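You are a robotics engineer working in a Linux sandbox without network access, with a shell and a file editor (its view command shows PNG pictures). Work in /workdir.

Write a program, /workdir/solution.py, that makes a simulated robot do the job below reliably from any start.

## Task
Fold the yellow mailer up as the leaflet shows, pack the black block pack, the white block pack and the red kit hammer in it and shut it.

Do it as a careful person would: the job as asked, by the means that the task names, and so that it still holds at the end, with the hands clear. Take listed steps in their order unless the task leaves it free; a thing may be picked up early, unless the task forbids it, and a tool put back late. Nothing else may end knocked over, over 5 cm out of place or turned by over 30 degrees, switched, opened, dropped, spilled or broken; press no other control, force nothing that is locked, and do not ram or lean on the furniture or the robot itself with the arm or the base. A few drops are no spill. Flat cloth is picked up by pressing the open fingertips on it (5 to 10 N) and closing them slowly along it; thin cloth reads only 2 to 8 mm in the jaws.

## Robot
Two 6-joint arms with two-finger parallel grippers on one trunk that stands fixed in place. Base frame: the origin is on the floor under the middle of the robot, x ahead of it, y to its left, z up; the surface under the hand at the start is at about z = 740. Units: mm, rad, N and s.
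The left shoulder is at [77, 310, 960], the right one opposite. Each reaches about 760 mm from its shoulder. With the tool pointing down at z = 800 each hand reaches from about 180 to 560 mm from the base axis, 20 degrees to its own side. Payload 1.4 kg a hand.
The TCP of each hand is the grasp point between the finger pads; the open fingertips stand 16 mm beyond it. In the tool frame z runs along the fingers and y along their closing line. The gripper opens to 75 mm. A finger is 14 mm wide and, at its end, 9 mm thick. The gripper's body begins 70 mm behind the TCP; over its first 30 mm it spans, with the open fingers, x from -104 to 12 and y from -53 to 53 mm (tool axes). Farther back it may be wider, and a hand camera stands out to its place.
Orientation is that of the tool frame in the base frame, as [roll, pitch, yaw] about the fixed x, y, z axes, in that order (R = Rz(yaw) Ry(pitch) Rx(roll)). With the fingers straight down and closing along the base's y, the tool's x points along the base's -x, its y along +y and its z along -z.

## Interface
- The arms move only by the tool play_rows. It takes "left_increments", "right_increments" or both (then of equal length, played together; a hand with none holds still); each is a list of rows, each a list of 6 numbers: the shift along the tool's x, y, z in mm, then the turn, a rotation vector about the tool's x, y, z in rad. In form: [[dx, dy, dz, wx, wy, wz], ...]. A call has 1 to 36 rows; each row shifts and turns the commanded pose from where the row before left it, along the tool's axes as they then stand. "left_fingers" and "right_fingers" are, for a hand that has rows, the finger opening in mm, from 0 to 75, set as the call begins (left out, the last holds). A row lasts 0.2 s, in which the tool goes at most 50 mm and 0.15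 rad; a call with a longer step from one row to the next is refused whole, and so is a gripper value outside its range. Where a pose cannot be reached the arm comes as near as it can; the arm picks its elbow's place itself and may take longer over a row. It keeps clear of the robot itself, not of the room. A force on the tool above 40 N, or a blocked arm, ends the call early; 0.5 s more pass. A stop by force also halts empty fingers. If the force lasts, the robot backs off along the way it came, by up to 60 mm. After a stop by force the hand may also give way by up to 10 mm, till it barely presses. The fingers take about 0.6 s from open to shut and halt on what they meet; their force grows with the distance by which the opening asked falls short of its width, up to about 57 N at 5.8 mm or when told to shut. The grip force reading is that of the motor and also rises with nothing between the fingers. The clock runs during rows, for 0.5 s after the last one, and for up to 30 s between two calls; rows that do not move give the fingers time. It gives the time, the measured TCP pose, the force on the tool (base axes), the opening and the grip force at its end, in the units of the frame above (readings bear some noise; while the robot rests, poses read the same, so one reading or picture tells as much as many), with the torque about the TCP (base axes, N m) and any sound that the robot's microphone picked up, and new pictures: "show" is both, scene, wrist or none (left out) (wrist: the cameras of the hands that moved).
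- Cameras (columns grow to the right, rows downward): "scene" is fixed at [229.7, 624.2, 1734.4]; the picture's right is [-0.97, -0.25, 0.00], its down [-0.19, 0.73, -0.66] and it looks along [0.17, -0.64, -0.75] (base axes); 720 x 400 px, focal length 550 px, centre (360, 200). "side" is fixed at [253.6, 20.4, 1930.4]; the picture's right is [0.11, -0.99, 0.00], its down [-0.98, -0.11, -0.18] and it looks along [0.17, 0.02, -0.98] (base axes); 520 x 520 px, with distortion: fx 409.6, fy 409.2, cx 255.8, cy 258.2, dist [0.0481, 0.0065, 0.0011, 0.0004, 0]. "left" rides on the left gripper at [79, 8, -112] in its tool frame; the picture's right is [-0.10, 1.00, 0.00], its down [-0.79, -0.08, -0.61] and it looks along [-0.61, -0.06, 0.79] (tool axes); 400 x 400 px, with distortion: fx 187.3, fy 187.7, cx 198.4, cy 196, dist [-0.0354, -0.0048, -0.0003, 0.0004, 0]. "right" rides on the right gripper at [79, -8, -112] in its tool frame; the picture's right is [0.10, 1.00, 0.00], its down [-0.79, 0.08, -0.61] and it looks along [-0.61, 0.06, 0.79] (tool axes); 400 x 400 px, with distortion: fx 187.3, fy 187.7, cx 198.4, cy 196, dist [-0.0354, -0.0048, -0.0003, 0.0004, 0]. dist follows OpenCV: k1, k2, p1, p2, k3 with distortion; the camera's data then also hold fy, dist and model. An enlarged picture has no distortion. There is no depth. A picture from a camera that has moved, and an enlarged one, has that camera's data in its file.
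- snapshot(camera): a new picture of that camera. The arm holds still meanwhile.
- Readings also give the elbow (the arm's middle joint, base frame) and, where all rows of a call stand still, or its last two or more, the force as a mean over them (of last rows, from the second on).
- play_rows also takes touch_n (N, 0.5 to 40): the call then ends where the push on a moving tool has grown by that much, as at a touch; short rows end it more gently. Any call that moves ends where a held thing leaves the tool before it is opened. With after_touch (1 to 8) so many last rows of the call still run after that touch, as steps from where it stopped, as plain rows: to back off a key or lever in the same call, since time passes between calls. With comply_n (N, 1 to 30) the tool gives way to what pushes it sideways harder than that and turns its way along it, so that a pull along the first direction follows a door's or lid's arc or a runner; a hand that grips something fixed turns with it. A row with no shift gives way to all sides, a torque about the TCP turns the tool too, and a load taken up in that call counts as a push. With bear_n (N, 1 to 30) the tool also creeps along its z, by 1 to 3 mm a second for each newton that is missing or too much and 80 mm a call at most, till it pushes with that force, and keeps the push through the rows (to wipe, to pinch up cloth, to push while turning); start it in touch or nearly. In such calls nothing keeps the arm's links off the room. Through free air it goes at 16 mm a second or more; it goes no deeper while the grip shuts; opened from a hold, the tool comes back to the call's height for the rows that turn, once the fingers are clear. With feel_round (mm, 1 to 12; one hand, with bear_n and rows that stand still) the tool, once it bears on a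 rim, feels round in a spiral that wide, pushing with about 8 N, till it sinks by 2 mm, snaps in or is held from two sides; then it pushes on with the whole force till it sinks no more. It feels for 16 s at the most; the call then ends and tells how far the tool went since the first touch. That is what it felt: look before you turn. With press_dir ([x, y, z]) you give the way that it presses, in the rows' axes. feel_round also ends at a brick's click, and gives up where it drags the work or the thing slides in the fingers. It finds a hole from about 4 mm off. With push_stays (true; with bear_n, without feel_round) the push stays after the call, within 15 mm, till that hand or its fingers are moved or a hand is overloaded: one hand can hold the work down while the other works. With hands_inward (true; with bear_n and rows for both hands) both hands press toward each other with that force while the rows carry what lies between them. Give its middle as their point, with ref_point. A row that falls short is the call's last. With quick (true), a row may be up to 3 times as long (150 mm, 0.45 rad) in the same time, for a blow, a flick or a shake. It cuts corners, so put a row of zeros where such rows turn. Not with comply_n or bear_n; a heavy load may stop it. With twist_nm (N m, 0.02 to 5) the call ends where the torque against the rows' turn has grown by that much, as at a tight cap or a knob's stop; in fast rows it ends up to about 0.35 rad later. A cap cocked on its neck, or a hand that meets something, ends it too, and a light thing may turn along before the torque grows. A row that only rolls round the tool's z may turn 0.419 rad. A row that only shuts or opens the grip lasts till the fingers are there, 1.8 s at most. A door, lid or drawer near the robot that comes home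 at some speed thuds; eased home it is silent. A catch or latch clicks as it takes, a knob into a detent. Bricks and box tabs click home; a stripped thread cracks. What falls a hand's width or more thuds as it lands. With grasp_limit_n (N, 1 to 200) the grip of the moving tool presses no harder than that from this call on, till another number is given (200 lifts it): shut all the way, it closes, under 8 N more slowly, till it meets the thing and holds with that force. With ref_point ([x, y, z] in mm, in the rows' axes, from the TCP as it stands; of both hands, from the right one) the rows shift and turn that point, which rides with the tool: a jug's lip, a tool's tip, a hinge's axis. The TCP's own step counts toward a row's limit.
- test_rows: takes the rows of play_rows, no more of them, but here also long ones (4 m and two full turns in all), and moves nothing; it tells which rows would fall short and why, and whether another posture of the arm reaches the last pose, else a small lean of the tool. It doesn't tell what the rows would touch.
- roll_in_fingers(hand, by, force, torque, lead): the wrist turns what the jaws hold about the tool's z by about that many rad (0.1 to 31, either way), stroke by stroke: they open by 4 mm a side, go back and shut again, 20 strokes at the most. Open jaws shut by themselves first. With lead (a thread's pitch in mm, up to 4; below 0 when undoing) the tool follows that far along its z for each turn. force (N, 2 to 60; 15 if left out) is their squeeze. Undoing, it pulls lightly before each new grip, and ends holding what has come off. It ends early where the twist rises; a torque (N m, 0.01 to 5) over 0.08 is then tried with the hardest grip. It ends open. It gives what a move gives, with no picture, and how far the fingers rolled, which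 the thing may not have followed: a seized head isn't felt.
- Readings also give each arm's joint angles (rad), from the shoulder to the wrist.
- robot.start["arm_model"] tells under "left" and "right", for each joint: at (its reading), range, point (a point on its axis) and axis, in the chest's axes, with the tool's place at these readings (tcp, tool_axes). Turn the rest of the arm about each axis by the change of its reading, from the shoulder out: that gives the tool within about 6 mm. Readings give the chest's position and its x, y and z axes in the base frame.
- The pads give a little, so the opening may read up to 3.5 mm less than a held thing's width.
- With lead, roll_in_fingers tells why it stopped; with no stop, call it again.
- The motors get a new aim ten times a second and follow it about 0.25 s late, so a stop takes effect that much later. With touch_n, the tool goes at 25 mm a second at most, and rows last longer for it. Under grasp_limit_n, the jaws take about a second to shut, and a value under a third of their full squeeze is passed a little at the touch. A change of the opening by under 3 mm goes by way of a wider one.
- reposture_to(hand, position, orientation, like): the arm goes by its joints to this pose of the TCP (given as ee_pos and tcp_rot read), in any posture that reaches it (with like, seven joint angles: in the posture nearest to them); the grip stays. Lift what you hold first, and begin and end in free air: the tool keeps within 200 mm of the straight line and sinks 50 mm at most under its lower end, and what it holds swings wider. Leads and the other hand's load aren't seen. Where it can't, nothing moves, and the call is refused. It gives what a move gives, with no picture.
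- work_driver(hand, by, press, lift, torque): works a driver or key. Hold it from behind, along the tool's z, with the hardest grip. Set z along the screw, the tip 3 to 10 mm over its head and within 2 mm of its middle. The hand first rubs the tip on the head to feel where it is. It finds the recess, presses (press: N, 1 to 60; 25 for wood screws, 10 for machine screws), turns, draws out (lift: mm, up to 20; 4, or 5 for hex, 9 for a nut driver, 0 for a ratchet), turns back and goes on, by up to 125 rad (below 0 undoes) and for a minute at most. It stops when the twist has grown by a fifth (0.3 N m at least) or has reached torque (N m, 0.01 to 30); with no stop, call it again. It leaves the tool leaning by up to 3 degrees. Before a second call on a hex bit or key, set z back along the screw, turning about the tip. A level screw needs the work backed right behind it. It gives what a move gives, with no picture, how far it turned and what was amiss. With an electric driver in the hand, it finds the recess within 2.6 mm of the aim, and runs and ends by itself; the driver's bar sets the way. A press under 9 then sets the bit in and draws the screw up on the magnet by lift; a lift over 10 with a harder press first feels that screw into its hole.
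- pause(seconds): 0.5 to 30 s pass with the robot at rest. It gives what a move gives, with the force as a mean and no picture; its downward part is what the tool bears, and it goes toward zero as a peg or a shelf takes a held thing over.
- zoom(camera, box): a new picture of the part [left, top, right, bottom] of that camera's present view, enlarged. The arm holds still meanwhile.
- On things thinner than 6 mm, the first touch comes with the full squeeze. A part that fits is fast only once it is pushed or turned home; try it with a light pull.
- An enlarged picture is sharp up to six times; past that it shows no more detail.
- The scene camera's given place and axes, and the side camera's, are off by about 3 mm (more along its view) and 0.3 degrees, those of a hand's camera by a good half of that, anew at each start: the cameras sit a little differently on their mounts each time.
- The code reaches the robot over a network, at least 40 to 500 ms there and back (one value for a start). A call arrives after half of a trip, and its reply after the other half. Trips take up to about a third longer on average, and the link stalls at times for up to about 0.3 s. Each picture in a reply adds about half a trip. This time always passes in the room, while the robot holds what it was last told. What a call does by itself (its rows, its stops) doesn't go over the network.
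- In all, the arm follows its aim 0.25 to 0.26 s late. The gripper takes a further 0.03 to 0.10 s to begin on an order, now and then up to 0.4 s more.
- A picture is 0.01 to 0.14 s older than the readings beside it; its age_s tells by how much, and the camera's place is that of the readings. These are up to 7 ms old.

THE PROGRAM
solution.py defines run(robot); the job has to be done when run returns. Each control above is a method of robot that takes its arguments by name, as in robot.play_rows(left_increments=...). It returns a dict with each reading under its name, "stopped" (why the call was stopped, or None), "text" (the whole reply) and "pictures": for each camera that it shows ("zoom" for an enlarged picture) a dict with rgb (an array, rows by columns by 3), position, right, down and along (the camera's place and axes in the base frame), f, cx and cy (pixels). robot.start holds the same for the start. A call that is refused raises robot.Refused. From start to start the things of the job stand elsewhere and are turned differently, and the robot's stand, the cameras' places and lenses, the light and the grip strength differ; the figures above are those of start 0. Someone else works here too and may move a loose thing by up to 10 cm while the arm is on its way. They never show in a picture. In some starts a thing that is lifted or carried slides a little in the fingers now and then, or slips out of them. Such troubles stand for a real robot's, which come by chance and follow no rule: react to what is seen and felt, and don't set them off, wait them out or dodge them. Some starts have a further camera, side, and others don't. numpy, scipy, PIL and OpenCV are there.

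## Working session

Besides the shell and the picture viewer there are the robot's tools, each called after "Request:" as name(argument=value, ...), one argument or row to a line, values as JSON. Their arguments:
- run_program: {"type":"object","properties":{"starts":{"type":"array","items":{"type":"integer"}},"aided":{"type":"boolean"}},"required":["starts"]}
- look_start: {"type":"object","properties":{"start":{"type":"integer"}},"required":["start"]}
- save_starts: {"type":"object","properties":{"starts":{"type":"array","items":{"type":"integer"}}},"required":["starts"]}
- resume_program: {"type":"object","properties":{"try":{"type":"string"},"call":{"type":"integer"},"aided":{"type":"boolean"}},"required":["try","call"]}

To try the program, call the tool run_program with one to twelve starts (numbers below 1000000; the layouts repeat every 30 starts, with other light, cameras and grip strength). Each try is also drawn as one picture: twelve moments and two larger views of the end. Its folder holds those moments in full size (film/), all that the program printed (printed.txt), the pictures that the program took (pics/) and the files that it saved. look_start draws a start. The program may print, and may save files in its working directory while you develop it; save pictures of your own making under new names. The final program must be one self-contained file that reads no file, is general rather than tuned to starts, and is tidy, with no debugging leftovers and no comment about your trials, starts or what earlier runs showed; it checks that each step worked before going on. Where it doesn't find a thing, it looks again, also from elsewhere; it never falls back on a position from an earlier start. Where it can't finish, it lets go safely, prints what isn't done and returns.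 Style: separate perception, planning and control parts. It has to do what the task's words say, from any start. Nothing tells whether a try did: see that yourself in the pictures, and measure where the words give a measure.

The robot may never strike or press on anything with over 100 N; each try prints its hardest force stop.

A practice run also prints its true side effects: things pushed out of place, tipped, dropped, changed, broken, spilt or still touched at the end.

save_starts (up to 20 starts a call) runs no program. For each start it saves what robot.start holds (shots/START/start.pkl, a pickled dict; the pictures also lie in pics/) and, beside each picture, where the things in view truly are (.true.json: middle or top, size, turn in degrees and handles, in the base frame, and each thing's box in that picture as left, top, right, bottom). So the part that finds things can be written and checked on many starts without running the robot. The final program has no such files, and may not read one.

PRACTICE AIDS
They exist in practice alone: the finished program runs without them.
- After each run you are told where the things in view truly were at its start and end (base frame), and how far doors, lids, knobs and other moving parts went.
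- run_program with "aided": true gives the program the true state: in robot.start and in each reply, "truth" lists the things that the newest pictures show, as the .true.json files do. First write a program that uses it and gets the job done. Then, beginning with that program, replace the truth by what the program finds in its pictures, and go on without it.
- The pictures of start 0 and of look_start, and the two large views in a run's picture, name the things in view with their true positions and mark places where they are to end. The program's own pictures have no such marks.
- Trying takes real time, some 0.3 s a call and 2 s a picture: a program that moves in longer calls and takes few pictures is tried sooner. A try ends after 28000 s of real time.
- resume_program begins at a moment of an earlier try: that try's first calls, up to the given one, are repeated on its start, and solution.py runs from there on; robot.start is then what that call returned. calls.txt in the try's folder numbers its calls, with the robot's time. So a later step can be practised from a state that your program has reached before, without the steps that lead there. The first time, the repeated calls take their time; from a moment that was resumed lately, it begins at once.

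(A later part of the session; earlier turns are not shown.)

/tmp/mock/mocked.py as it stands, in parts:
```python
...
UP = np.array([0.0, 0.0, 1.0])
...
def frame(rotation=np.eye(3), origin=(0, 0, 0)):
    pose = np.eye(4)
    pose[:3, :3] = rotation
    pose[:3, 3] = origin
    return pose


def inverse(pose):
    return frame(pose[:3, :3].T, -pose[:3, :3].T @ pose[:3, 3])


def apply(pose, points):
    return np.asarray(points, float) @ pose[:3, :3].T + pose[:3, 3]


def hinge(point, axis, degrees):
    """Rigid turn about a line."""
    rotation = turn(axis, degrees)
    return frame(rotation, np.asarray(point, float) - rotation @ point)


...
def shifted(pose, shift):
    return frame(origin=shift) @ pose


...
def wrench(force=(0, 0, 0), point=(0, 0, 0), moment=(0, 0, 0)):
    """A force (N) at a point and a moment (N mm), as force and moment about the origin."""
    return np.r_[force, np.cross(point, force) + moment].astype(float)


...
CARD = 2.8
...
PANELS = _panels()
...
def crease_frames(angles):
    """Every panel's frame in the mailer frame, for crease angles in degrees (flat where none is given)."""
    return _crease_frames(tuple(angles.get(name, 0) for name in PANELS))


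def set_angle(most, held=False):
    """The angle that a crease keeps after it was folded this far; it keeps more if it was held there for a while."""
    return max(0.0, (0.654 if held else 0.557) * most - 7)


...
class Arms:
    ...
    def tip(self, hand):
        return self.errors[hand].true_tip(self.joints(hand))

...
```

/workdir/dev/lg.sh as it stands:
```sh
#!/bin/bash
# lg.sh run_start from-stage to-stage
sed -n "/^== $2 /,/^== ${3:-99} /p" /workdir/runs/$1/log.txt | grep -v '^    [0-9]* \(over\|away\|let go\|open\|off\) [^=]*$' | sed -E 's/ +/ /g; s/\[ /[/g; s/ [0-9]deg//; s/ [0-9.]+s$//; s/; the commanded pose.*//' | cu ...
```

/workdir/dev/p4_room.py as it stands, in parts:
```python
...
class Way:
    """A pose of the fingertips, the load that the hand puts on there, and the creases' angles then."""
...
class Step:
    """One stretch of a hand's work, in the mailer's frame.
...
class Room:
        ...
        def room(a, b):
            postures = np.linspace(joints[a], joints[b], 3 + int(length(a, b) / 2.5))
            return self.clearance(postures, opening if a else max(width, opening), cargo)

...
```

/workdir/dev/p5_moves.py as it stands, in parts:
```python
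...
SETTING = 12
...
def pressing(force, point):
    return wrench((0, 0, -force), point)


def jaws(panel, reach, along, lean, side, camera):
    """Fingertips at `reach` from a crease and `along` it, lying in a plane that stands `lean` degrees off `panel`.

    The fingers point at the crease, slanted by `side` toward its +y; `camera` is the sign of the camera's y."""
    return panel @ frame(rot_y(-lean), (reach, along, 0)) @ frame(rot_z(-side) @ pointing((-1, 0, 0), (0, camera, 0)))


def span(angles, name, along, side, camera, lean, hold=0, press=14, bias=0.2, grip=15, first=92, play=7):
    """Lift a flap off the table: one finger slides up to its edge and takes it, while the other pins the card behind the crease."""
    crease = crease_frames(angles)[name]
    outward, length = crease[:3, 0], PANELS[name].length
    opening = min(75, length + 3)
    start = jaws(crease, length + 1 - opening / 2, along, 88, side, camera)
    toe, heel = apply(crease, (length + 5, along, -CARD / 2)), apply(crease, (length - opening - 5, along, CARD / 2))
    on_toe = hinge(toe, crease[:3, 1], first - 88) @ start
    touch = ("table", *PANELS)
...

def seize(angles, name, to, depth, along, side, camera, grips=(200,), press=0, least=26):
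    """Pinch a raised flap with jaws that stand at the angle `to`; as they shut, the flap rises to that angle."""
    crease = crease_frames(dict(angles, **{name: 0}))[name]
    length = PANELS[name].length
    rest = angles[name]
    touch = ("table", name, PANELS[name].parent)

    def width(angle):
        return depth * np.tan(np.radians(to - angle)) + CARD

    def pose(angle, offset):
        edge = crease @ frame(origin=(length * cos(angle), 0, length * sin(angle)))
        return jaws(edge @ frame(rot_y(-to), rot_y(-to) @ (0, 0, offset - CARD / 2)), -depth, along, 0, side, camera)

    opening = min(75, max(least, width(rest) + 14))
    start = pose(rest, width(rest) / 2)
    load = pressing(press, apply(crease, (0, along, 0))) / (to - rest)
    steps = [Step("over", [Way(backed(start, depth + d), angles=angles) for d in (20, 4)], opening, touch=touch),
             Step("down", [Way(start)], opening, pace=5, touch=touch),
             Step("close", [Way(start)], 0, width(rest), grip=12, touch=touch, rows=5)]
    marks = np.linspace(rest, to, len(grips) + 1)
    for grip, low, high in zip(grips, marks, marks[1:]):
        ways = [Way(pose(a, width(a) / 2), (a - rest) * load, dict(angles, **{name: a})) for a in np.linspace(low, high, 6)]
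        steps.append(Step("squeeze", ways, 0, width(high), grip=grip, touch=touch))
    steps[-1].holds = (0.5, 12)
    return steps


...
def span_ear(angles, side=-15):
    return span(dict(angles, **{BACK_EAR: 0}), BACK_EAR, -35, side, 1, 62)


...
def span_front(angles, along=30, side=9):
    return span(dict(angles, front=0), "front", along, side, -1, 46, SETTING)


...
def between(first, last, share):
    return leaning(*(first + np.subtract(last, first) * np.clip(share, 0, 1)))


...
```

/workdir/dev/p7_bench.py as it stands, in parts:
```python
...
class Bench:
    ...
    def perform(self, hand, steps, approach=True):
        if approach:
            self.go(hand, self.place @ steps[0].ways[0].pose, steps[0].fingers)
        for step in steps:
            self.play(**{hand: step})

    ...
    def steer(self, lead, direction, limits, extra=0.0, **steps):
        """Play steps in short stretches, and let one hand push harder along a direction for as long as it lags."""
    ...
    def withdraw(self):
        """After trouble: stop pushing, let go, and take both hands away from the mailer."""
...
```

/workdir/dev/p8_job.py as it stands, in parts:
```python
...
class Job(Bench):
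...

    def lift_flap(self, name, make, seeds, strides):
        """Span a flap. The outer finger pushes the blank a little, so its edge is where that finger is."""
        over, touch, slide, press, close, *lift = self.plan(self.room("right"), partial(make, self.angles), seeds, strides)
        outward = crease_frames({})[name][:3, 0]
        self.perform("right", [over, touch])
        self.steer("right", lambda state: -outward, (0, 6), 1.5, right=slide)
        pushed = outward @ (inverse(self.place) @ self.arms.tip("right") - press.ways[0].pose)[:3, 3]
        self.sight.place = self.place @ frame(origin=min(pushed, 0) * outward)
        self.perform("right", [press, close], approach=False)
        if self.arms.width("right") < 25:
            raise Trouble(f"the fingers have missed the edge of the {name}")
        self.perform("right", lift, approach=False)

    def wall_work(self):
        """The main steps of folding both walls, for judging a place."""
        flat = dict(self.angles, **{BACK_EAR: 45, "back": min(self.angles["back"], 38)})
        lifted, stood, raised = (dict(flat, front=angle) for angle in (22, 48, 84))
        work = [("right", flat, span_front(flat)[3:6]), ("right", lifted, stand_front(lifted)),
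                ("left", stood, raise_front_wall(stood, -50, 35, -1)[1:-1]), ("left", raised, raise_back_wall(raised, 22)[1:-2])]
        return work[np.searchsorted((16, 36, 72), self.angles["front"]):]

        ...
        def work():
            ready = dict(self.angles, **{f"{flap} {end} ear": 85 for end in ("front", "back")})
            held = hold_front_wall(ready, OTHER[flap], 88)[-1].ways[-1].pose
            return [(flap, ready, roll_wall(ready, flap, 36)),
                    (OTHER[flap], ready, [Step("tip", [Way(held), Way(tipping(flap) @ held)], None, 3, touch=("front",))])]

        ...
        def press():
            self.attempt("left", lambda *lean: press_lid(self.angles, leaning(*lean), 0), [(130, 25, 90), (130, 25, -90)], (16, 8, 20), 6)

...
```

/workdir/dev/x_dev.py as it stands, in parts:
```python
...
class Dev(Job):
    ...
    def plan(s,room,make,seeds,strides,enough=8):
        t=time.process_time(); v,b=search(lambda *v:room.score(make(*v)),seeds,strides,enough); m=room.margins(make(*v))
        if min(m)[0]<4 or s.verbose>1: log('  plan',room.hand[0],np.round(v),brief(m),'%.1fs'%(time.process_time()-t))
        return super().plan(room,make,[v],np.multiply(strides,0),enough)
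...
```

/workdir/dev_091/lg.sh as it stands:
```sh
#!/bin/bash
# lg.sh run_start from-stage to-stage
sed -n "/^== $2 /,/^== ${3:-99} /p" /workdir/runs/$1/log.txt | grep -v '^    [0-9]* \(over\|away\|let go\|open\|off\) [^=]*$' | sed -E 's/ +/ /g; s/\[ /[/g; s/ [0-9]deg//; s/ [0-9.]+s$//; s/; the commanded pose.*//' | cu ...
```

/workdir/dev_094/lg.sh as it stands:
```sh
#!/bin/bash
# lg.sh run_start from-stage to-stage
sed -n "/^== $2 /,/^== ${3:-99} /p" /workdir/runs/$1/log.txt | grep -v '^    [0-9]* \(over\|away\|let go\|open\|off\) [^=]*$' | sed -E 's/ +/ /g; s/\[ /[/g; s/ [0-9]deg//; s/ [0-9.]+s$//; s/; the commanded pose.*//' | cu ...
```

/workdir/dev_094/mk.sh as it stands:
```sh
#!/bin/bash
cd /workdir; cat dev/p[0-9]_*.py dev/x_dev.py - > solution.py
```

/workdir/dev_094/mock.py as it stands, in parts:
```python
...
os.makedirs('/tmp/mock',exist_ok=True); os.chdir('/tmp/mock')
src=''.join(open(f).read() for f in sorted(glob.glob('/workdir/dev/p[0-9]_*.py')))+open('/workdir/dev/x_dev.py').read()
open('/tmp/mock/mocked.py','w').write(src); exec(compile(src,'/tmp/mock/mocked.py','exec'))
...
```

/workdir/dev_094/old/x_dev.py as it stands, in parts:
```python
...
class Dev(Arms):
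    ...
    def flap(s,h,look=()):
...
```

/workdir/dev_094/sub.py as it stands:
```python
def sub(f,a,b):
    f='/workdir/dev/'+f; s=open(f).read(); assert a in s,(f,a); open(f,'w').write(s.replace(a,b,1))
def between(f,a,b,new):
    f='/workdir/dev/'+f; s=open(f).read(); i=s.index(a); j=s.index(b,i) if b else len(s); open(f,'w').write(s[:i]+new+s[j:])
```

Request:
run_program(
  starts=[60,68,74,79],
  aided=true,
)

```text
start 60: the program ran to its end; ended at 592 s after 316 calls; force stops 0; side effects: none; picture: runs/098_start60/film.png
truly, at the start (base frame, mm): yellow mailer middle [383.0, -214.0, 741.0], turned -98.0 degrees; black block pack middle [414.0, 159.0, 756.0], turned -121.0 degrees; yellow mailer inside top [386.0, -214.0, 743.0], turned -98.0 degrees; white block pack middle [490.0, 122.0, 756.0], turned -118.0 degrees; red kit hammer middle [605.0, 66.0, 756.0], turned -26.0 degrees; black two-by-six brick middle [374.0, 441.0, 746.0], turned -91.0 degrees; black two-by-six brick middle [324.0, 438.0, 746.0], turned 92.0 degrees; yellow two-by-two brick middle [423.0, 453.0, 746.0], turned 95.0 degrees; white base plate middle [379.0, 580.0, 742.0], turned -88.0 degrees; black two-by-four brick middle [425.0, 395.0, 746.0], turned 86.0 degrees; black two-by-four brick middle [374.0, 364.0, 746.0], turned 88.0 degrees; black two-by-four brick middle [323.0, 362.0, 746.0], turned -90.0 degrees; yellow mailer front wall middle [282.0, -199.0, 741.0], turned to 0.0 degrees (shut 90.0, open 0.0); black two-by-four brick middle [420.0, 329.0, 746.0], turned -88.0 degrees; yellow mailer left front ear middle [302.0, -66.0, 741.0], turned to -0.0 degrees (shut 90.0, open 0.0); yellow mailer left outer wall middle [403.0,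 -71.0, 741.0], turned to 0.0 degrees (shut 90.0, open 0.0)
truly, at the end (base frame, mm): yellow mailer middle [419.0, -257.0, 742.0], turned -62.0 degrees; black block pack middle [414.0, 159.0, 756.0], turned -121.0 degrees; yellow mailer inside top [423.0, -255.0, 743.0], turned -62.0 degrees; white block pack middle [490.0, 122.0, 756.0], turned -118.0 degrees; red kit hammer middle [605.0, 66.0, 756.0], turned -26.0 degrees; black two-by-four brick middle [323.0, 362.0, 746.0], turned -90.0 degrees; black two-by-four brick middle [374.0, 364.0, 746.0], turned 88.0 degrees; black two-by-four brick middle [420.0, 329.0, 746.0], turned -88.0 degrees; black two-by-four brick middle [425.0, 395.0, 746.0], turned 86.0 degrees; yellow mailer right front ear middle [395.0, -424.0, 743.0], turned to 0.5 degrees (shut 90.0, open 0.0); yellow mailer front wall middle [329.0, -305.0, 742.0], turned to 1.3 degrees (shut 90.0, open 0.0); yellow mailer right wall top middle [506.0, -418.0, 742.0], turned to 0.0 degrees (shut 90.0, open 0.0); yellow mailer right outer wall middle [487.0, -384.0, 742.0], turned to 0.0 degrees (shut 90.0, open 0.0); yellow mailer right inner wall middle [524.0, -452.0, 742.0], turned to -0.0 degrees (shut 90.0, open 0.0); folded yellow t-shirt middle [420.0, -755.0, 771.0], turned -89.0 degrees; folded yellow t-shirt middle [430.0, -750.0, 750.0], turned -91.0 degrees
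truly, parts that move: yellow mailer front wall turns from 90 (shut) to 0 (open) degrees: 0 at the start, 0 to 15.6 on the way, 1.3 at the end; yellow mailer left front ear turns from 90 (shut) to 0 (open) degrees: -0 at the start, -0 to 0.2 on the way, 0.1 at the end; yellow mailer left outer wall turns from 90 (shut) to 0 (open) degrees: 0 at the start, 0 to 0.1 on the way, 0 at the end; yellow mailer back wall turns from 90 (shut) to 0 (open) degrees: -0 at the start, -0.1 to 0.1 on the way, -0 at the end; yellow mailer right inner wall turns from 90 (shut) to 0 (open) degrees: 0 at the start, 0 to 0 on the way, -0 at the end; yellow mailer right wall top turns from 90 (shut) to 0 (open) degrees: 0 at the start, 0 to 0 on the way, 0 at the end; yellow mailer right outer wall turns from 90 (shut) to 0 (open) degrees: 0 at the start, 0 to 0.3 on the way, 0 at the end; yellow mailer right front ear turns from 90 (shut) to 0 (open) degrees: -0 at the start, -0 to 0.5 on the way, 0.5 at the end

start 68: the program ran to its end; ended at 595 s after 315 calls; force stops 0; side effects: none; picture: runs/098_start68/film.png
truly, at the start (base frame, mm): yellow mailer middle [317.0, -217.0, 741.0], turned -80.0 degrees; black block pack middle [452.0, 41.0, 756.0], turned -14.0 degrees; yellow mailer inside top [321.0, -216.0, 743.0], turned -80.0 degrees; white block pack middle [465.0, 124.0, 756.0], turned -11.0 degrees; red kit hammer middle [485.0, 251.0, 756.0], turned 81.0 degrees; yellow mailer back wall middle [418.0, -199.0, 741.0], turned to -0.0 degrees (shut 90.0, open 0.0); yellow mailer left back ear middle [393.0, -66.0, 741.0], turned to 0.0 degrees (shut 90.0, open 0.0); yellow mailer lid middle [517.0, -182.0, 741.0], turned to 0.0 degrees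 (shut 90.0, open 0.0); yellow mailer left inner wall middle [279.0, 1.0, 741.0], turned to 0.0 degrees (shut 90.0, open 0.0); yellow mailer left outer wall middle [292.0, -75.0, 741.0], turned to 0.0 degrees (shut 90.0, open 0.0); yellow mailer right back ear middle [440.0, -332.0, 741.0], turned to 0.0 degrees (shut 90.0, open 0.0); yellow mailer left wall top middle [285.0, -37.0, 741.0], turned to 0.0 degrees (shut 90.0, open 0.0); yellow mailer front wall middle [217.0, -234.0, 741.0], turned to 0.0 degrees (shut 90.0, open 0.0); yellow mailer left lid wing middle [496.0, -60.0, 741.0], turned to 0.0 degrees (shut 90.0, open 0.0); yellow mailer right outer wall middle [342.0, -359.0, 741.0], turned to 0.0 degrees (shut 90.0, open 0.0); yellow mailer right lid wing middle [539.0, -303.0, 741.0], turned to 0.0 degrees (shut 90.0, open 0.0)
truly, at the end (base frame, mm): yellow mailer middle [410.0, -213.0, 742.0], turned -58.0 degrees; black block pack middle [452.0, 41.0, 756.0], turned -14.0 degrees; yellow mailer inside top [413.0, -211.0, 743.0], turned -58.0 degrees; white block pack middle [465.0, 124.0, 756.0], turned -10.0 degrees; red kit hammer middle [485.0, 251.0, 756.0], turned 81.0 degrees; black two-by-four brick middle [326.0, 395.0, 746.0], turned 86.0 degrees; black two-by-six brick middle [274.0, 441.0, 746.0], turned -91.0 degrees; yellow two-by-two brick middle [323.0, 453.0, 746.0], turned 95.0 degrees; yellow mailer right front ear middle [397.0, -381.0, 742.0], turned to 0.7 degrees (shut 90.0, open 0.0); white base plate middle [280.0, 579.0, 742.0], turned -88.0 degrees; yellow mailer right wall top middle [507.0, -367.0, 741.0], turned to 0.0 degrees (shut 90.0, open 0.0); yellow mailer right inner wall middle [528.0, -400.0, 742.0], turned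 to -0.0 degrees (shut 90.0, open 0.0); yellow mailer right outer wall middle [487.0, -335.0, 741.0], turned to -0.0 degrees (shut 90.0, open 0.0); yellow mailer front wall middle [324.0, -267.0, 742.0], turned to 0.0 degrees (shut 90.0, open 0.0); folded yellow t-shirt middle [320.0, -755.0, 771.0], turned -89.0 degrees; order board middle [471.0, 164.0, 744.0], turned -9.0 degrees
truly, parts that move: yellow mailer back wall turns from 90 (shut) to 0 (open) degrees: -0 at the start, -0.3 to 85.5 on the way, 28.5 at the end; yellow mailer left back ear turns from 90 (shut) to 0 (open) degrees: 0 at the start, 0 to 71 on the way, 38.3 at the end; yellow mailer lid turns from 90 (shut) to 0 (open) degrees: 0 at the start, -1.1 to 0.3 on the way, -1.1 at the end; yellow mailer left inner wall turns from 90 (shut) to 0 (open) degrees: 0 at the start, 0 to 0 on the way, 0 at the end; yellow mailer left outer wall turns from 90 (shut) to 0 (open) degrees: 0 at the start, 0 to 0.5 on the way, 0 at the end; yellow mailer right back ear turns from 90 (shut) to 0 (open) degrees: 0 at the start, 0 to 0.1 on the way, 0 at the end; yellow mailer left wall top turns from 90 (shut) to 0 (open) degrees: 0 at the start, 0 to 0 on the way, 0 at the end; yellow mailer front wall turns from 90 (shut) to 0 (open) degrees: 0 at the start, -0.1 to 14.9 on the way, 0 at the end

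start 74: the program ran to its end; ended at 591 s after 291 calls; force stops 0; side effects: none; picture: runs/098_start74/film.png
truly, at the start (base frame, mm): yellow mailer middle [405.0, -179.0, 741.0], turned -104.0 degrees; black block pack middle [580.0, 197.0, 756.0], turned 95.0 degrees; yellow mailer inside top [409.0, -180.0, 743.0], turned -104.0 degrees; white block pack middle [496.0, 182.0, 756.0], turned 98.0 degrees; red kit hammer middle [370.0, 160.0, 756.0], turned -170.0 degrees; yellow mailer front wall middle [307.0, -154.0, 741.0], turned to 0.0 degrees (shut 90.0, open 0.0); yellow mailer left front ear middle [341.0, -24.0, 741.0], turned to -0.0 degrees (shut 90.0, open 0.0); black two-by-six brick middle [324.0, 488.0, 746.0], turned 92.0 degrees; black two-by-four brick middle [324.0, 412.0, 746.0], turned -90.0 degrees; yellow mailer left outer wall middle [441.0, -40.0, 741.0], turned to 0.0 degrees (shut 90.0, open 0.0); yellow mailer right front ear middle [274.0, -285.0, 741.0], turned to -0.0 degrees (shut 90.0, open 0.0); black two-by-six brick middle [374.0, 491.0, 746.0], turned -91.0 degrees; black two-by-four brick middle [374.0, 414.0, 746.0], turned 88.0 degrees; yellow mailer left wall top middle [451.0, -2.0, 741.0], turned to 0.0 degrees (shut 90.0, open 0.0); black two-by-four brick middle [426.0, 445.0, 746.0], turned 86.0 degrees; yellow mailer right outer wall middle [370.0, -319.0, 741.0], turned to 0.0 degrees (shut 90.0, open 0.0)
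truly, at the end (base frame, mm): yellow mailer middle [439.0, -248.0, 742.0], turned -62.0 degrees; black block pack middle [580.0, 197.0, 756.0], turned 95.0 degrees; yellow mailer inside top [442.0, -246.0, 743.0], turned -62.0 degrees; white block pack middle [496.0, 182.0, 756.0], turned 98.0 degrees; red kit hammer middle [370.0, 160.0, 756.0], turned -170.0 degrees; black two-by-four brick middle [324.0, 412.0, 746.0], turned -90.0 degrees; black two-by-four brick middle [374.0, 414.0, 746.0], turned 88.0 degrees; black two-by-four brick middle [420.0, 379.0, 746.0], turned -88.0 degrees; yellow mailer right front ear middle [413.0, -415.0, 742.0], turned to 0.4 degrees (shut 90.0, open 0.0); black two-by-four brick middle [426.0, 445.0, 746.0], turned 86.0 degrees; black two-by-six brick middle [324.0, 488.0, 746.0], turned 92.0 degrees; black two-by-six brick middle [374.0, 491.0, 746.0], turned -91.0 degrees; yellow two-by-two brick middle [423.0, 503.0, 746.0], turned 95.0 degrees; yellow mailer front wall middle [349.0, -296.0, 742.0], turned to 0.0 degrees (shut 90.0, open 0.0); folded yellow t-shirt middle [420.0, -705.0, 771.0], turned -89.0 degrees; yellow mailer right wall top middle [525.0, -410.0, 742.0], turned to 0.0 degrees (shut 90.0, open 0.0)
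truly, parts that move: yellow mailer front wall turns from 90 (shut) to 0 (open) degrees: 0 at the start, 0 to 14.7 on the way, 0 at the end; yellow mailer left front ear turns from 90 (shut) to 0 (open) degrees: -0 at the start, -0 to 0.3 on the way, 0.3 at the end; yellow mailer left outer wall turns from 90 (shut) to 0 (open) degrees: 0 at the start, 0 to 0.2 on the way, 0.1 at the end; yellow mailer right front ear turns from 90 (shut) to 0 (open) degrees: -0 at the start, -0 to 0.4 on the way, 0.4 at the end; yellow mailer left wall top turns from 90 (shut) to 0 (open) degrees: 0 at the start, -0.1 to 0 on the way, 0 at the end; yellow mailer right outer wall turns from 90 (shut) to 0 (open) degrees: 0 at the start, 0 to 0.3 on the way, 0 at the end; yellow mailer right inner wall turns from 90 (shut) to 0 (open) degrees: 0 at the start, 0 to 0 on the way, -0 at the end; yellow mailer right wall top turns from 90 (shut) to 0 (open) degrees: 0 at the start, 0 to 0 on the way, 0 at the end

start 79: the program ran to its end; ended at 565 s after 301 calls; force stops 0; side effects: none; picture: runs/098_start79/film.png
truly, at the start (base frame, mm): yellow mailer middle [343.0, -207.0, 741.0], turned -74.0 degrees; black block pack middle [531.0, 364.0, 756.0], turned 160.0 degrees; yellow mailer inside top [346.0, -205.0, 743.0], turned -74.0 degrees; white block pack middle [509.0, 282.0, 756.0], turned 163.0 degrees; red kit hammer middle [476.0, 158.0, 756.0], turned -105.0 degrees; yellow mailer left outer wall middle [303.0, -68.0, 741.0], turned to 0.0 degrees (shut 90.0, open 0.0); yellow mailer left wall top middle [292.0, -31.0, 741.0], turned to 0.0 degrees (shut 90.0, open 0.0); yellow mailer left front ear middle [208.0, -105.0, 741.0], turned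 to -0.0 degrees (shut 90.0, open 0.0); yellow mailer left inner wall middle [281.0, 6.0, 741.0], turned to 0.0 degrees (shut 90.0, open 0.0); order board middle [498.0, 243.0, 744.0], turned 165.0 degrees; yellow mailer left back ear middle [402.0, -49.0, 741.0], turned to 0.0 degrees (shut 90.0, open 0.0); yellow mailer front wall middle [245.0, -235.0, 741.0], turned to 0.0 degrees (shut 90.0, open 0.0); yellow mailer back wall middle [441.0, -178.0, 741.0], turned to -0.0 degrees (shut 90.0, open 0.0); black two-by-four brick middle [320.0, 429.0, 746.0], turned -88.0 degrees; yellow mailer left lid wing middle [503.0, -31.0, 741.0], turned to 0.0 degrees (shut 90.0, open 0.0); black two-by-four brick middle [274.0, 464.0, 746.0], turned 88.0 degrees
truly, at the end (base frame, mm): yellow mailer middle [410.0, -229.0, 741.0], turned -56.0 degrees; black block pack middle [531.0, 364.0, 756.0], turned 160.0 degrees; yellow mailer inside top [414.0, -227.0, 743.0], turned -56.0 degrees; white block pack middle [509.0, 282.0, 756.0], turned 163.0 degrees; red kit hammer middle [476.0, 158.0, 756.0], turned -105.0 degrees; black two-by-four brick middle [320.0, 429.0, 746.0], turned -88.0 degrees; folded yellow t-shirt middle [320.0, -655.0, 771.0], turned -89.0 degrees; yellow mailer right front ear middle [402.0, -397.0, 742.0], turned to 0.6 degrees (shut 90.0, open 0.0); black two-by-four brick middle [274.0, 464.0, 746.0], turned 88.0 degrees; folded yellow t-shirt middle [330.0, -651.0, 750.0], turned -91.0 degrees; black two-by-four brick middle [325.0, 495.0, 746.0], turned 86.0 degrees; black two-by-four brick middle [223.0, 462.0, 746.0], turned -90.0 degrees; black two-by-six brick middle [274.0, 541.0, 746.0], turned -91.0 degrees; order board middle [498.0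, 243.0, 744.0], turned 165.0 degrees; yellow mailer front wall middle [326.0, -286.0, 742.0], turned to 0.0 degrees (shut 90.0, open 0.0); black two-by-six brick middle [224.0, 538.0, 746.0], turned 92.0 degrees
truly, parts that move: yellow mailer left outer wall turns from 90 (shut) to 0 (open) degrees: 0 at the start, 0 to 0.2 on the way, 0 at the end; yellow mailer left wall top turns from 90 (shut) to 0 (open) degrees: 0 at the start, 0 to 0 on the way, -0 at the end; yellow mailer left front ear turns from 90 (shut) to 0 (open) degrees: -0 at the start, -0 to 0.4 on the way, 0.4 at the end; yellow mailer left inner wall turns from 90 (shut) to 0 (open) degrees: 0 at the start, 0 to 0 on the way, -0 at the end; yellow mailer left back ear turns from 90 (shut) to 0 (open) degrees: 0 at the start, 0 to 66.8 on the way, 38.7 at the end; yellow mailer front wall turns from 90 (shut) to 0 (open) degrees: 0 at the start, 0 to 14.6 on the way, 0 at the end; yellow mailer back wall turns from 90 (shut) to 0 (open) degrees: -0 at the start, -0.2 to 85.6 on the way, 27.1 at the end; yellow mailer left lid wing turns from 90 (shut) to 0 (open) degrees: 0 at the start, 0 to 0.2 on the way, 0.2 at the end
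```

```bash
cd /workdir/runs; for s in 60 68 74 79; do echo "## $s"; ../dev/lg.sh 098_start$s 1 3 | grep -v "plan\|place\|^EXP" | sed -n '2,24p' | grep "slide\|press r\|close r\|span\|TROUB\|FAIL\|open"; grep -h "^EXP\|drifted\|FAILED" 098_start$s/log.txt | cut -c5-170; done
```

```text
## 60
 67 press r [1 -1 2] err [1 -1 -1] w 0.0 
 77 slide r [103 138 5] err [1 3 1] w 65.1 
 78 slide r [103 138 5] err [2 6 1] w 65.1 
 79 slide r [103 137 4] err [1 4 0] w 65.1 
 80 press r [102 136 1] err [0 0 0] w 64.3 
 81 close r [102 141 2] err [0 5 0] w 49.3 
 82 span r [97 108 9] err [-4 -10 -27] w 0.5 M(-5,-6,0.3)
 92 slide r [103 139 5] err [1 4 1] w 65.5 
 93 slide r [102 137 5] err [1 5 1] w 65.6 
 94 slide r [102 134 5] err [1 1 1] w 65.5 
 95 press r [100 135 1] err [-1 -1 -1] w 65.2 
 96 close r [102 142 3] err [0 5 1] w 49.8 
 97 span r [99 114 21] err [-2 -3 -16] w 30.1 lbe=19
 107 close r [96 149 18] err [1 1 8] w 14.7 lbe=25
18 0.1 89 30 | t 7.7 z2.6 M0 | s -2.6 z2.9 M0 | x1.3 | p -0.7 z0.4 M0 | c 0.5 z0.8 M1 | w69.7 a0.7 G6 F17 | w68.5 a0.1 G0 F15
14 0.3 89 30 | t 8.5 z2.3 M0 | s -2.1 z2.6 M0 | x1.5 | p -1.5 z1.5 M3 | c 0.1 z0.7 M3 | w69.9 a0.1 G6 F13 | w68.4 a0.0 G0 F11
14 0.3 89 30 | t 7.6 z2.5 M0 | s -2.2 z2.9 M0 | x1.3 | p -1.7 z1.5 M1 | c 0.3 z1.3 M3 | w68.6 a0.3 G0 F14 | w68.5 a0.3 G0 F11
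14 0.1 92 18 | t 6.8 z5.1 M0 | s 4.6 z3.7 M0 | x3.7 | p 6.7 z1.1 M0 | c 0.0 z1.4 M0 | w59.9 a0.7 G12 F14 | w33.2 a0.0 G0 F9
14 0.1 89 18 | t 7.4 z2.6 M0 | s -1.2 z2.6 M2 | x0.9 | p 0.1 z0.8 M2 | c -0.3 z1.6 M3 | w61.6 a1.2 G14 F17 | w41.9 a0.0 G0 F8
18 0.1 92 13 | t 6.9 z5.1 M0 | s -1.6 z5.6 M4 | x0.2 | p -1.2 z1.0 M4 | c -0.4 z0.8 M4 | w71.8 a0.3 G9 F15 | w70.3 a14.2 G9 F15
14 0.3 89 13 | t 5.7 z2.9 M0 | s -0.5 z3.8 M7 | x0.2 | p -1.8 z1.5 M7 | c -1.0 z1.7 M8 | w64.3 a0.9 G10 F12 | w50.0 a0.1 G0 F10
14 0.1 89 18 | t 7.3 z2.5 M0 | s -1.7 z2.9 M3 | x1.3 | p -0.7 z1.3 M3 | c -2.0 z2.1 M3 | w62.1 a1.4 G12 F13 | w45.4 a0.0 G0 F11
18 0.3 92 18 | t 5.3 z5.3 M0 | s -1.8 z6.0 M8 | x0.5 | p -2.2 z1.3 M8 | c -1.5 z1.3 M8 | w65.1 a0.7 G12 F16 | w53.1 a0.0 G0 F13
18 0.1 89 13 | t 6.0 z2.8 M0 | s -1.9 z3.2 M5 | x0.8 | p -0.5 z0.8 M5 | c -0.2 z0.9 M5 | w73.5 a0.4 G9 F15 | w72.0 a14.9 G10 F16
18 0.3 92 30 | t 6.8 z4.8 M0 | s -1.6 z4.8 M0 | x2.2 | p -2.6 z1.5 M0 | c -0.8 z1.0 M2 | w69.2 a0.5 G3 F15 | w68.2 a0.8 G0 F14
18 0.3 92 13 | t 6.4 z5.3 M0 | s -1.4 z5.0 M2 | x1.7 | p -2.1 z1.1 M2 | c 0.9 z0.3 M2 | w74.0 a0.7 G10 F17 | w72.0 a15.2 G9 F15
18 0.3 89 13 | t 4.8 z2.8 M0 | s -2.0 z2.8 M3 | x1.2 | p -3.1 z1.2 M3 | c -0.2 z0.7 M4 | w71.4 a0.3 G9 F14 | w70.1 a14.5 G9 F15
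18 0.1 89 13 | t 5.6 z2.8 M0 | s 0.1 z3.0 M8 | x0.0 | p 0.1 z0.8 M8 | c -0.3 z1.0 M8 | w73.4 a0.3 G9 F16 | w69.7 a14.8 G9 F15
18 0.1 92 18 | t 5.7 z5.5 M0 | s -0.5 z5.6 M6 | x0.2 | p -0.5 z0.9 M6 | c -0.6 z1.8 M6 | w64.8 a2.0 G14 F18 | w61.4 a15.6 G16 F16
18 0.1 89 13 | t 4.6 z3.0 M0 | s -1.9 z3.6 M6 | x0.0 | p -1.8 z1.0 M6 | c 0.0 z1.1 M8 | w69.8 a1.4 G9 F14 | w67.8 a15.3 G9 F14
## 68
 66 slide r [99 140 3] err [-2 5 -1] w 65.3 
 67 slide r [99 140 3] err [-2 7 -1] w 65.3 
 68 slide r [99 138 3] err [-2 5 -1] w 65.4 
 69 press r [96 138 -1] err [-5 2 -2] w 64.8 
 70 close r [97 141 0] err [-5 5 -2] w 51.9 
 71 span r [94 113 18] err [-8 -4 -18] w 30.4 lbe=10 M(-2,-3,0.0)
 72 open r [94 116 42] err [-7 3 1] w 74.7 lbe=12
 81 slide r [100 140 3] err [-1 5 -1] w 64.7 
 82 slide r [100 138 3] err [-2 5 -1] w 64.8 
 83 slide r [100 137 3] err [-2 5 -1] w 64.8 
 84 press r [97 137 -1] err [-5 1 -3] w 64.2 lbe=7
 85 close r [97 139 -1] err [-5 3 -2] w 56.1 
 86 span r [97 117 31] err [-4 0 -5] w 45.3 lbe=71
 87 open r [97 115 42] err [-4 3 1] w 75.0 lbe=33
 96 close r [93 144 21] err [-1 1 3] w 13.6 
14 0.3 92 30 | t 11.4 z2.9 M0 | s -0.7 z2.8 M0 | x3.0 | p -0.8 z-0.8 M0 | c 1.7 z-1.7 M1 | w69.9 a0.4 G1 F12 | w69.8 a1.3 G0 F11
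18 0.3 89 18 | t 12.1 z0.0 M0 | s 0.5 z1.3 M7 | x0.4 | p -0.6 z-1.5 M7 | c 2.6 z-2.1 M8 | w65.4 a1.6 G13 F17 | w63.2 a14.9 G12 F15
14 0.1 92 13 | t 10.4 z2.6 M0 | s 0.3 z3.5 M6 | x0.6 | p 1.6 z-1.4 M6 | c 1.5 z-1.1 M8 | w63.0 a1.1 G8 F11 | w48.0 a0.0 G0 F10
14 0.1 92 13 | t 11.9 z2.7 M0 | s 1.2 z3.7 M5 | x1.1 | p 1.2 z-1.0 M5 | c 1.1 z-1.1 M5 | w61.1 a1.0 G10 F11 | w60.8 a14.2 G9 F10
18 0.1 92 18 | t 12.5 z3.0 M0 | s 0.3 z4.5 M7 | x0.6 | p 4.5 z-1.9 M7 | c 1.9 z-2.1 M6 | w65.5 a0.1 G12 F15 | w33.7 a0.0 G1 F12
18 0.3 92 13 | t 13.6 z3.9 M0 | s 0.7 z4.0 M5 | x0.8 | p -0.4 z-0.7 M5 | c 2.3 z-2.0 M6 | w64.5 a0.4 G10 F13 | w44.9 a0.0 G0 F9
14 0.3 89 13 | t 12.8 z0.1 M0 | s 1.0 z2.2 M6 | x0.7 | p 0.6 z-1.0 M6 | c -1.1 z-0.5 M7 | w53.7 a-0.0 G0 F10 | w24.5 a0.0 G0 F6
18 0.1 92 30 | t 12.3 z3.6 M0 | s 0.9 z4.3 M5 | x0.8 | p 4.2 z-2.0 M5 | c 3.6 z-2.6 M5 | w70.4 a0.0 G6 F12 | w69.0 a0.6 G0 F13
14 0.1 92 13 | t 13.7 z2.7 M0 | s 0.5 z3.6 M5 | x0.9 | p 0.5 z-1.2 M5 | c 1.0 z-0.6 M5 | w60.9 a1.6 G10 F12 | w60.5 a14.7 G8 F10
18 0.3 92 13 | t 13.8 z4.2 M0 | s 0.4 z4.9 M4 | x0.8 | p -0.1 z-0.7 M4 | c 2.4 z-1.6 M6 | w60.9 a0.0 G16 F19 | w40.6 a0.0 G0 F8
18 0.3 89 30 | t 11.8 z2.3 M0 | s -0.2 z3.9 M6 | x0.3 | p -1.5 z1.1 M6 | c 2.7 z-0.4 M7 | w69.3 a-0.1 G0 F12 | w69.7 a0.0 G0 F11
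14 0.1 89 18 | t 10.3 z3.2 M0 | s 1.4 z2.5 M7 | x0.4 | p 5.5 z-1.3 M7 | c 0.6 z-0.9 M8 | w53.6 a0.0 G3 F7 | w29.2 a0.0 G0 F5
14 0.3 92 13 | t 11.9 z4.3 M0 | s -5.5 z5.8 M0 | x0.5 | p -7.0 z2.0 M0 | c -15.6 z-0.1 M2 | w34.1 a0.0 G0 F14 | w0.2 a-0.0 G24 F8
14 0.3 92 18 | t 14.0 z4.0 M0 | s -4.5 z6.4 M0 | x0.4 | p -3.9 z1.2 M1 | c -5.1 z-0.3 M3 | w46.0 a-0.0 G0 F12 | w22.2 a-0.0 G0 F2
14 0.1 92 13 | t 12.7 z4.2 M0 | s -4.8 z6.1 M1 | x0.6 | p -4.2 z1.3 M1 | c -6.7 z-0.2 M2 | w47.9 a-0.0 G1 F12 | w18.5 a0.0 G0 F4
14 0.3 89 18 | t 11.9 z3.0 M0 | s -4.2 z3.9 M0 | x0.5 | p -5.2 z1.9 M0 | c -7.7 z0.4 M3 | w36.3 a-0.0 G0 F8 | w11.4 a0.0 G0 F6
## 74
 67 press r [0 1 2] err [0 1 -1] w 0.0 
 77 slide r [102 141 5] err [0 6 1] w 65.3 
 78 slide r [102 136 6] err [0 4 2] w 65.3 
 79 slide r [101 135 6] err [0 3 2] w 65.1 
 80 press r [102 137 1] err [0 1 -1] w 64.6 
 81 close r [102 141 1] err [0 5 0] w 54.2 
 82 span r [101 114 19] err [0 -3 -17] w 26.7 lbe=19
 92 close r [96 150 20] err [1 1 10] w 16.4 lbe=25
18 0.1 89 18 | t 7.9 z2.8 M0 | s -4.1 z3.3 M0 | x0.8 | p -3.2 z0.7 M0 | c -3.3 z1.1 M0 | w67.0 a0.9 G12 F17 | w63.5 a14.7 G15 F15
18 0.1 92 18 | t 8.1 z5.2 M0 | s -3.7 z5.4 M1 | x1.3 | p -3.5 z0.7 M1 | c -3.0 z0.5 M1 | w66.4 a0.5 G13 F18 | w62.1 a14.4 G14 F16
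18 0.3 92 18 | t 8.8 z4.9 M0 | s -3.5 z5.5 M0 | x1.3 | p -4.1 z1.3 M0 | c -2.4 z0.9 M1 | w65.1 a0.6 G14 F17 | w61.4 a14.3 G14 F15
14 0.1 92 30 | t 9.3 z5.0 M0 | s -1.9 z5.0 M0 | x1.6 | p -1.1 z1.1 M0 | c -2.5 z0.8 M-1 | w70.5 a0.1 G4 F11 | w70.0 a0.0 G0 F11
18 0.3 89 30 | t 8.4 z2.6 M0 | s -2.7 z3.5 M0 | x1.3 | p -2.9 z0.9 M0 | c -3.0 z0.8 M0 | w70.3 a0.2 G8 F16 | w69.7 a13.7 G6 F16
14 0.1 89 13 | t 8.5 z2.8 M0 | s -1.8 z2.9 M0 | x1.6 | p -0.1 z1.0 M0 | c -2.8 z1.1 M0 | w63.6 a0.5 G8 F12 | w48.0 a0.0 G0 F9
18 0.3 89 18 | t 9.7 z2.3 M0 | s -3.9 z3.9 M3 | x1.1 | p -5.0 z1.3 M3 | c -2.4 z0.7 M4 | w64.2 a0.5 G13 F17 | w30.2 a0.0 G0 F13
14 0.1 92 13 | t 9.6 z5.1 M0 | s -3.8 z5.4 M1 | x1.5 | p -2.6 z1.2 M1 | c -2.9 z1.1 M1 | w64.5 a0.9 G9 F13 | w63.2 a14.1 G11 F12
14 0.1 89 30 | t 9.6 z2.7 M0 | s -3.1 z3.7 M3 | x0.3 | p -3.5 z1.5 M3 | c -2.4 z1.2 M4 | w70.6 a0.2 G6 F10 | w69.1 a0.0 G0 F11
14 0.1 89 30 | t 9.4 z2.7 M0 | s -4.6 z3.4 M1 | x1.2 | p -3.6 z1.0 M1 | c -2.4 z0.6 M3 | w69.8 a0.1 G4 F11 | w68.8 a0.3 G0 F12
14 0.1 92 30 | t 9.2 z4.9 M0 | s -3.4 z5.6 M2 | x0.7 | p -3.5 z1.0 M2 | c -2.1 z0.8 M3 | w69.8 a0.4 G14 F15 | w69.0 a1.1 G0 F11
18 0.3 89 18 | t 8.9 z2.4 M0 | s -1.2 z2.5 M0 | x2.1 | p -1.6 z1.2 M0 | c -2.4 z0.7 M0 | w64.7 a0.7 G14 F17 | w61.9 a14.5 G16 F16
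14 0.1 92 18 | t 9.5 z5.1 M0 | s -4.1 z6.5 M5 | x1.0 | p -3.1 z0.9 M5 | c -3.3 z1.7 M6 | w62.8 a1.2 G11 F13 | w41.4 a0.0 G0 F10
18 0.3 89 18 | t 8.2 z2.6 M0 | s -2.3 z4.3 M8 | x0.4 | p -3.5 z1.2 M8 | c -3.0 z0.3 M8 | w66.5 a0.3 G15 F21 | w64.1 a14.3 G15 F16
18 0.3 92 30 | t 8.0 z5.1 M0 | s 0.5 z6.5 M10 | x0.5 | p -1.2 z1.4 M10 | c -2.0 z0.4 M9 | w69.3 a0.0 G5 F17 | w68.3 a0.4 G0 F14
18 0.3 89 13 | t 8.5 z2.8 M0 | s -4.4 z3.8 M1 | x1.5 | p -4.0 z1.4 M2 | c -2.2 z0.7 M2 | w68.6 a0.6 G11 F14 | w68.5 a14.0 G9 F16
## 79
 68 slide r [102 142 6] err [1 8 2] w 65.5 
 69 slide r [102 140 5] err [0 8 1] w 65.5 
 70 slide r [101 138 5] err [0 5 1] w 65.5 
 71 press r [99 139 2] err [-3 2 0] w 64.6 
 72 close r [100 141 3] err [-1 5 1] w 50.1 
 73 span r [100 119 33] err [-2 1 -3] w 47.2 lbe=62
 74 open r [100 115 46] err [-2 3 5] w 74.8 lbe=28
 83 close r [95 142 21] err [0 -2 7] w 14.4 lbe=31
14 0.3 92 13 | t 7.6 z4.7 M0 | s 1.1 z3.9 M0 | x2.9 | p 1.0 z0.9 M0 | c -0.0 z0.7 M1 | w63.4 a1.1 G8 F11 | w61.9 a14.6 G9 F12
18 0.3 89 13 | t 8.3 z2.2 M0 | s -1.2 z2.3 M3 | x1.6 | p -2.1 z0.7 M3 | c 0.5 z0.1 M4 | w71.7 a0.1 G8 F17 | w70.2 a14.4 G9 F16
14 0.1 89 18 | t 8.0 z2.3 M0 | s -0.5 z2.5 M3 | x1.5 | p 0.4 z0.4 M3 | c -0.2 z1.4 M3 | w62.2 a1.5 G11 F14 | w47.2 a0.0 G0 F11
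14 0.1 89 13 | t 8.7 z1.8 M0 | s -0.8 z4.2 M12 | x0.0 | p -1.3 z0.6 M12 | c -1.0 z0.8 M13 | w63.0 a1.0 G9 F13 | w44.7 a0.0 G0 F8
14 0.1 92 13 | t 6.4 z5.0 M0 | s 3.7 z3.3 M0 | x3.2 | p 5.4 z0.3 M0 | c 0.4 z0.5 M0 | w65.1 a0.4 G8 F11 | w63.8 a13.8 G10 F12
14 0.1 89 30 | t 7.0 z2.0 M0 | s 0.2 z1.8 M1 | x2.4 | p 1.1 z0.3 M1 | c -0.1 z0.4 M2 | w69.3 a0.0 G5 F15 | w68.5 a0.0 G0 F13
18 0.1 92 13 | t 6.2 z4.7 M0 | s -1.0 z5.6 M5 | x2.2 | p 0.2 z0.6 M9 | c -0.5 z0.1 M8 | w68.1 a0.2 G11 F17 | w47.2 a0.0 G0 F14
18 0.3 92 18 | t 6.9 z4.5 M0 | s -0.7 z4.4 M2 | x1.2 | p -1.1 z0.2 M2 | c -0.5 z-0.1 M3 | w69.0 a0.4 G14 F18 | w65.8 a14.2 G14 F18
18 0.1 89 30 | t 5.9 z2.2 M0 | s 1.2 z1.7 M1 | x2.3 | p 1.5 z0.0 M1 | c 0.1 z0.0 M1 | w70.5 a0.3 G10 F16 | w69.7 a14.1 G7 F17
14 0.3 92 13 | t 6.4 z4.2 M0 | s -1.7 z5.4 M5 | x1.1 | p -2.5 z0.5 M5 | c -0.6 z0.0 M6 | w71.9 a0.1 G11 F16 | w51.1 a0.1 G0 F10
14 0.3 92 30 | t 6.0 z4.1 M0 | s 3.9 z3.3 M0 | x3.3 | p 3.7 z0.5 M1 | c -0.4 z0.3 M0 | w69.3 a0.0 G0 F14 | w69.4 a0.6 G0 F14
14 0.3 89 13 | t 7.1 z2.0 M0 | s 0.9 z2.2 M3 | x2.1 | p 0.3 z0.4 M3 | c -0.2 z0.1 M3 | w70.9 a0.5 G9 F14 | w69.3 a14.6 G9 F14
18 0.1 92 13 | t 7.6 z4.4 M0 | s 6.1 z3.0 M0 | x3.7 | p 6.1 z0.3 M0 | c -0.0 z-0.1 M0 | w65.9 a0.0 G8 F19 | w55.9 a0.1 G0 F16
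14 0.1 89 13 | t 6.8 z1.9 M0 | s 2.3 z1.5 M3 | x2.1 | p 3.9 z0.1 M3 | c -0.4 z0.0 M2 | w69.5 a0.0 G12 F16 | w68.7 a14.0 G9 F15
18 0.1 89 18 | t 6.3 z2.2 M0 | s 1.7 z1.6 M2 | x2.4 | p 2.4 z-0.5 M2 | c 0.1 z-0.5 M2 | w69.3 a0.0 G13 F22 | w66.1 a14.1 G16 F18
18 0.1 92 13 | t 7.3 z4.2 M0 | s 4.6 z3.1 M0 | x3.5 | p 5.7 z0.1 M0 | c 0.2 z-0.3 M0 | w67.6 a0.1 G13 F20 | w67.2 a13.9 G11 F19
```

```bash
cd /workdir/dev; python3 - <<'E'
import sys; sys.path.insert(0,'/workdir/dev')
from sub import *
between('p5_moves.py','def span(','def seize(','''def span(angles, name, along, side, camera, lean, press, grip, hold=0):
    """Lift a flap off the table: one finger slides up to its edge and takes it, while the other pins the card behind the crease.

    The grip is kept just under what would make the pinning finger slip."""
    crease = crease_frames(angles)[name]
    outward, length = crease[:3, 0], PANELS[name].length
    opening = min(75, length + 6)
    start = jaws(crease, length + 1 - opening / 2, along, 88, side, camera)
    toe, heel = apply(crease, (length + 5, along, -CARD / 2)), apply(crease, (length - opening - 4, along, CARD / 2))
    touch = ("table", *PANELS)

    def turned(degrees):
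        return hinge(heel, crease[:3, 1], -degrees) @ start

    def sliding(out):
        return Way(shifted(hinge(toe, crease[:3, 1], 1) @ start, out * outward), pressing(4, toe), angles)

    landing, up = sliding(6), dict(angles, **{name: lean})
    swing = [Way(turned(a), pressing(press, heel), dict(angles, **{name: a})) for a in np.linspace(4, lean, 12)]
    return [
        Step("over", [Way(shifted(landing.pose, z * UP), angles=angles) for z in (60, 11)], opening, touch=touch),
        Step("touch", [Way(landing.pose), landing], opening, pace=3, touch=touch),
        Step("slide", [sliding(out) for out in np.linspace(0, -4, 6)], opening, pace=3, touch=touch),
        Step("press", [Way(start, wrench(-press * (UP + 0.2 * outward), start[:3, 3]))], opening, touch=touch),
        Step("close", [Way(start, pressing(press, start[:3, 3]))], 0, 70, grip=grip, touch=touch, rows=7, holds=(25, 80)),
        Step("span", swing, None, 70, touch=touch, hold=hold),
        Step("open", [Way(turned(lean), pressing(2, heel), up), Way(shifted(turned(lean), 5 * (UP - outward)))], 75, touch=touch),
        Step("away", [Way(shifted(turned(0.7 * lean), 60 * UP), angles=dict(angles, **{name: set_angle(lean)}))], 75,
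             pace=20, touch=touch),
    ]


''')
sub('p5_moves.py','BACK_EAR, -35, side, 1, 62)','BACK_EAR, -35, side, 1, 60, 18, 12)')
sub('p5_moves.py','"front", along, side, -1, 46, SETTING)','"front", along, side, -1, 46, 21, 15, SETTING)')
between('p8_job.py','    def lift_flap(','    def wall_work(','''    def lift_flap(self, name, make, seeds, strides):
        """Span a flap. The outer finger pushes the blank a little, so its edge is where that finger is."""
        over, touch, slide, press, *lift = self.plan(self.room("right"), partial(make, self.angles), seeds, strides)
        outward = crease_frames({})[name][:3, 0]
        self.perform("right", [over, touch])
        self.steer("right", lambda state: -outward, (0, 7), 2, right=slide)
        pushed = outward @ (inverse(self.place) @ self.arms.tip("right") - press.ways[0].pose)[:3, 3]
        self.sight.place = self.place @ frame(origin=min(pushed, 0) * outward)
        self.perform("right", [press, *lift], approach=False)

''')
E
./mk.sh <<'E'
def run(robot):
    d=Dev(robot); d.verbose=2; d.work(0,0)
    if d.stage<1: return
    f=d.fold; d.fold=lambda name,least,*a: None if least==72 else f(name,least,*a); d.work(1,2); d.withdraw()
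E
cat mock.py | head -50; grep -n "MOST_BEND =" p*.py
```

```text
import sys,os,glob,json,pickle,time
os.makedirs('/tmp/mock',exist_ok=True); os.chdir('/tmp/mock')
src=''.join(open(f).read() for f in sorted(glob.glob('/workdir/dev/p[0-9]_*.py')))+open('/workdir/dev/x_dev.py').read()
open('/tmp/mock/mocked.py','w').write(src); exec(compile(src,'/tmp/mock/mocked.py','exec'))
LOG=sys.stdout
class Fake(DevArms):
    def call(s,control,**k):
        s.n+=1
        if control=='pause': s.reply['time']+=k['seconds']
        if control=='play_rows':
            s.reply['time']+=.7+.2*max(len(k.get(h+'_increments',())) for h in HANDS)
            for h in HANDS:
                if h+'_fingers' in k: s.reply[h+'_width']=k[h+'_fingers']
                for r in k.get(h+'_increments',()): assert np.linalg.norm(r[:3])<50 and np.linalg.norm(r[3:])<.15,('row',r)
                if reach_margin(h,s.command[h])<2: log('   REACH',h[0],s.n,'%.0f'%reach_margin(h,s.command[h]))
        return dict(s.reply,stopped=None,text='')
    def joints(s,h): return solve_joints(h,s.aim(h))[0]
    def play(s,place,**steps):
        steps={h:copy(st) for h,st in steps.items()}; w={h:st.width for h,st in steps.items()}
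        for st in steps.values(): st.holds=None
        super().play(place,**steps)
        for h in w:
            if w[h] is not None: s.reply[h+'_width']=w[h]
        if any(st.name=='seat' for st in steps.values()) : s.heard+='click click'
        if any(st.name=='press' and st.ways[-1].pose[2,3]>70 for st in steps.values()) : s.heard+='click'
    def realign(s,h): pass
    def snapshot(s,c): s.reply['time']+=.5
Arms=Fake
class Mock(Dev):
    def save(s,n): pass
    def zoom(s,*a): pass
    def survey(s):
        m=s.T['yellow mailer']; s.sight.place=table_place(*m['centre'][:2],m['yaw']+90)
        s.clutter=Clutter(s.first_views,s.place); 
        for h in HANDS: s.arms.glide(h,[PARK[h]])
        s.lying={n:frame(rot_z(s.T[n]['yaw']),(*s.T[n]['centre'][:2],748)) for n in ITEMS}
        def find(item,view,ground,middle,reach):
            n=[k for k,v in ITEMS.items() if v is item][0]
            return (s.lying[n] if reach!=25 else frame(origin=(*middle,ground))),1
        Item.find=find
        log('start',pl(s.place),s.clutter.edge,s.clutter.back)
    def play(s,**steps):
        super().play(**steps)
        for st in steps.values():
            if st.name=='pull':
                d=s.place[:3,:3]@(st.ways[-1].pose-st.ways[0].pose)[:3,3]; p=s.arms.tip('left'); n=min(s.lying,key=lambda n:np.linalg.norm((s.lying[n]-p)[:3,3])); s.lying[n]=shifted(s.lying[n],40*unit(d)); log('PULL',n)
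    def look(s,hand,count=2):
        a=s.sight.angles
        if s.arms.heard.count('click'): pass
        if s.real_looks:
p4_room.py:7:MOST_BEND = 13
```

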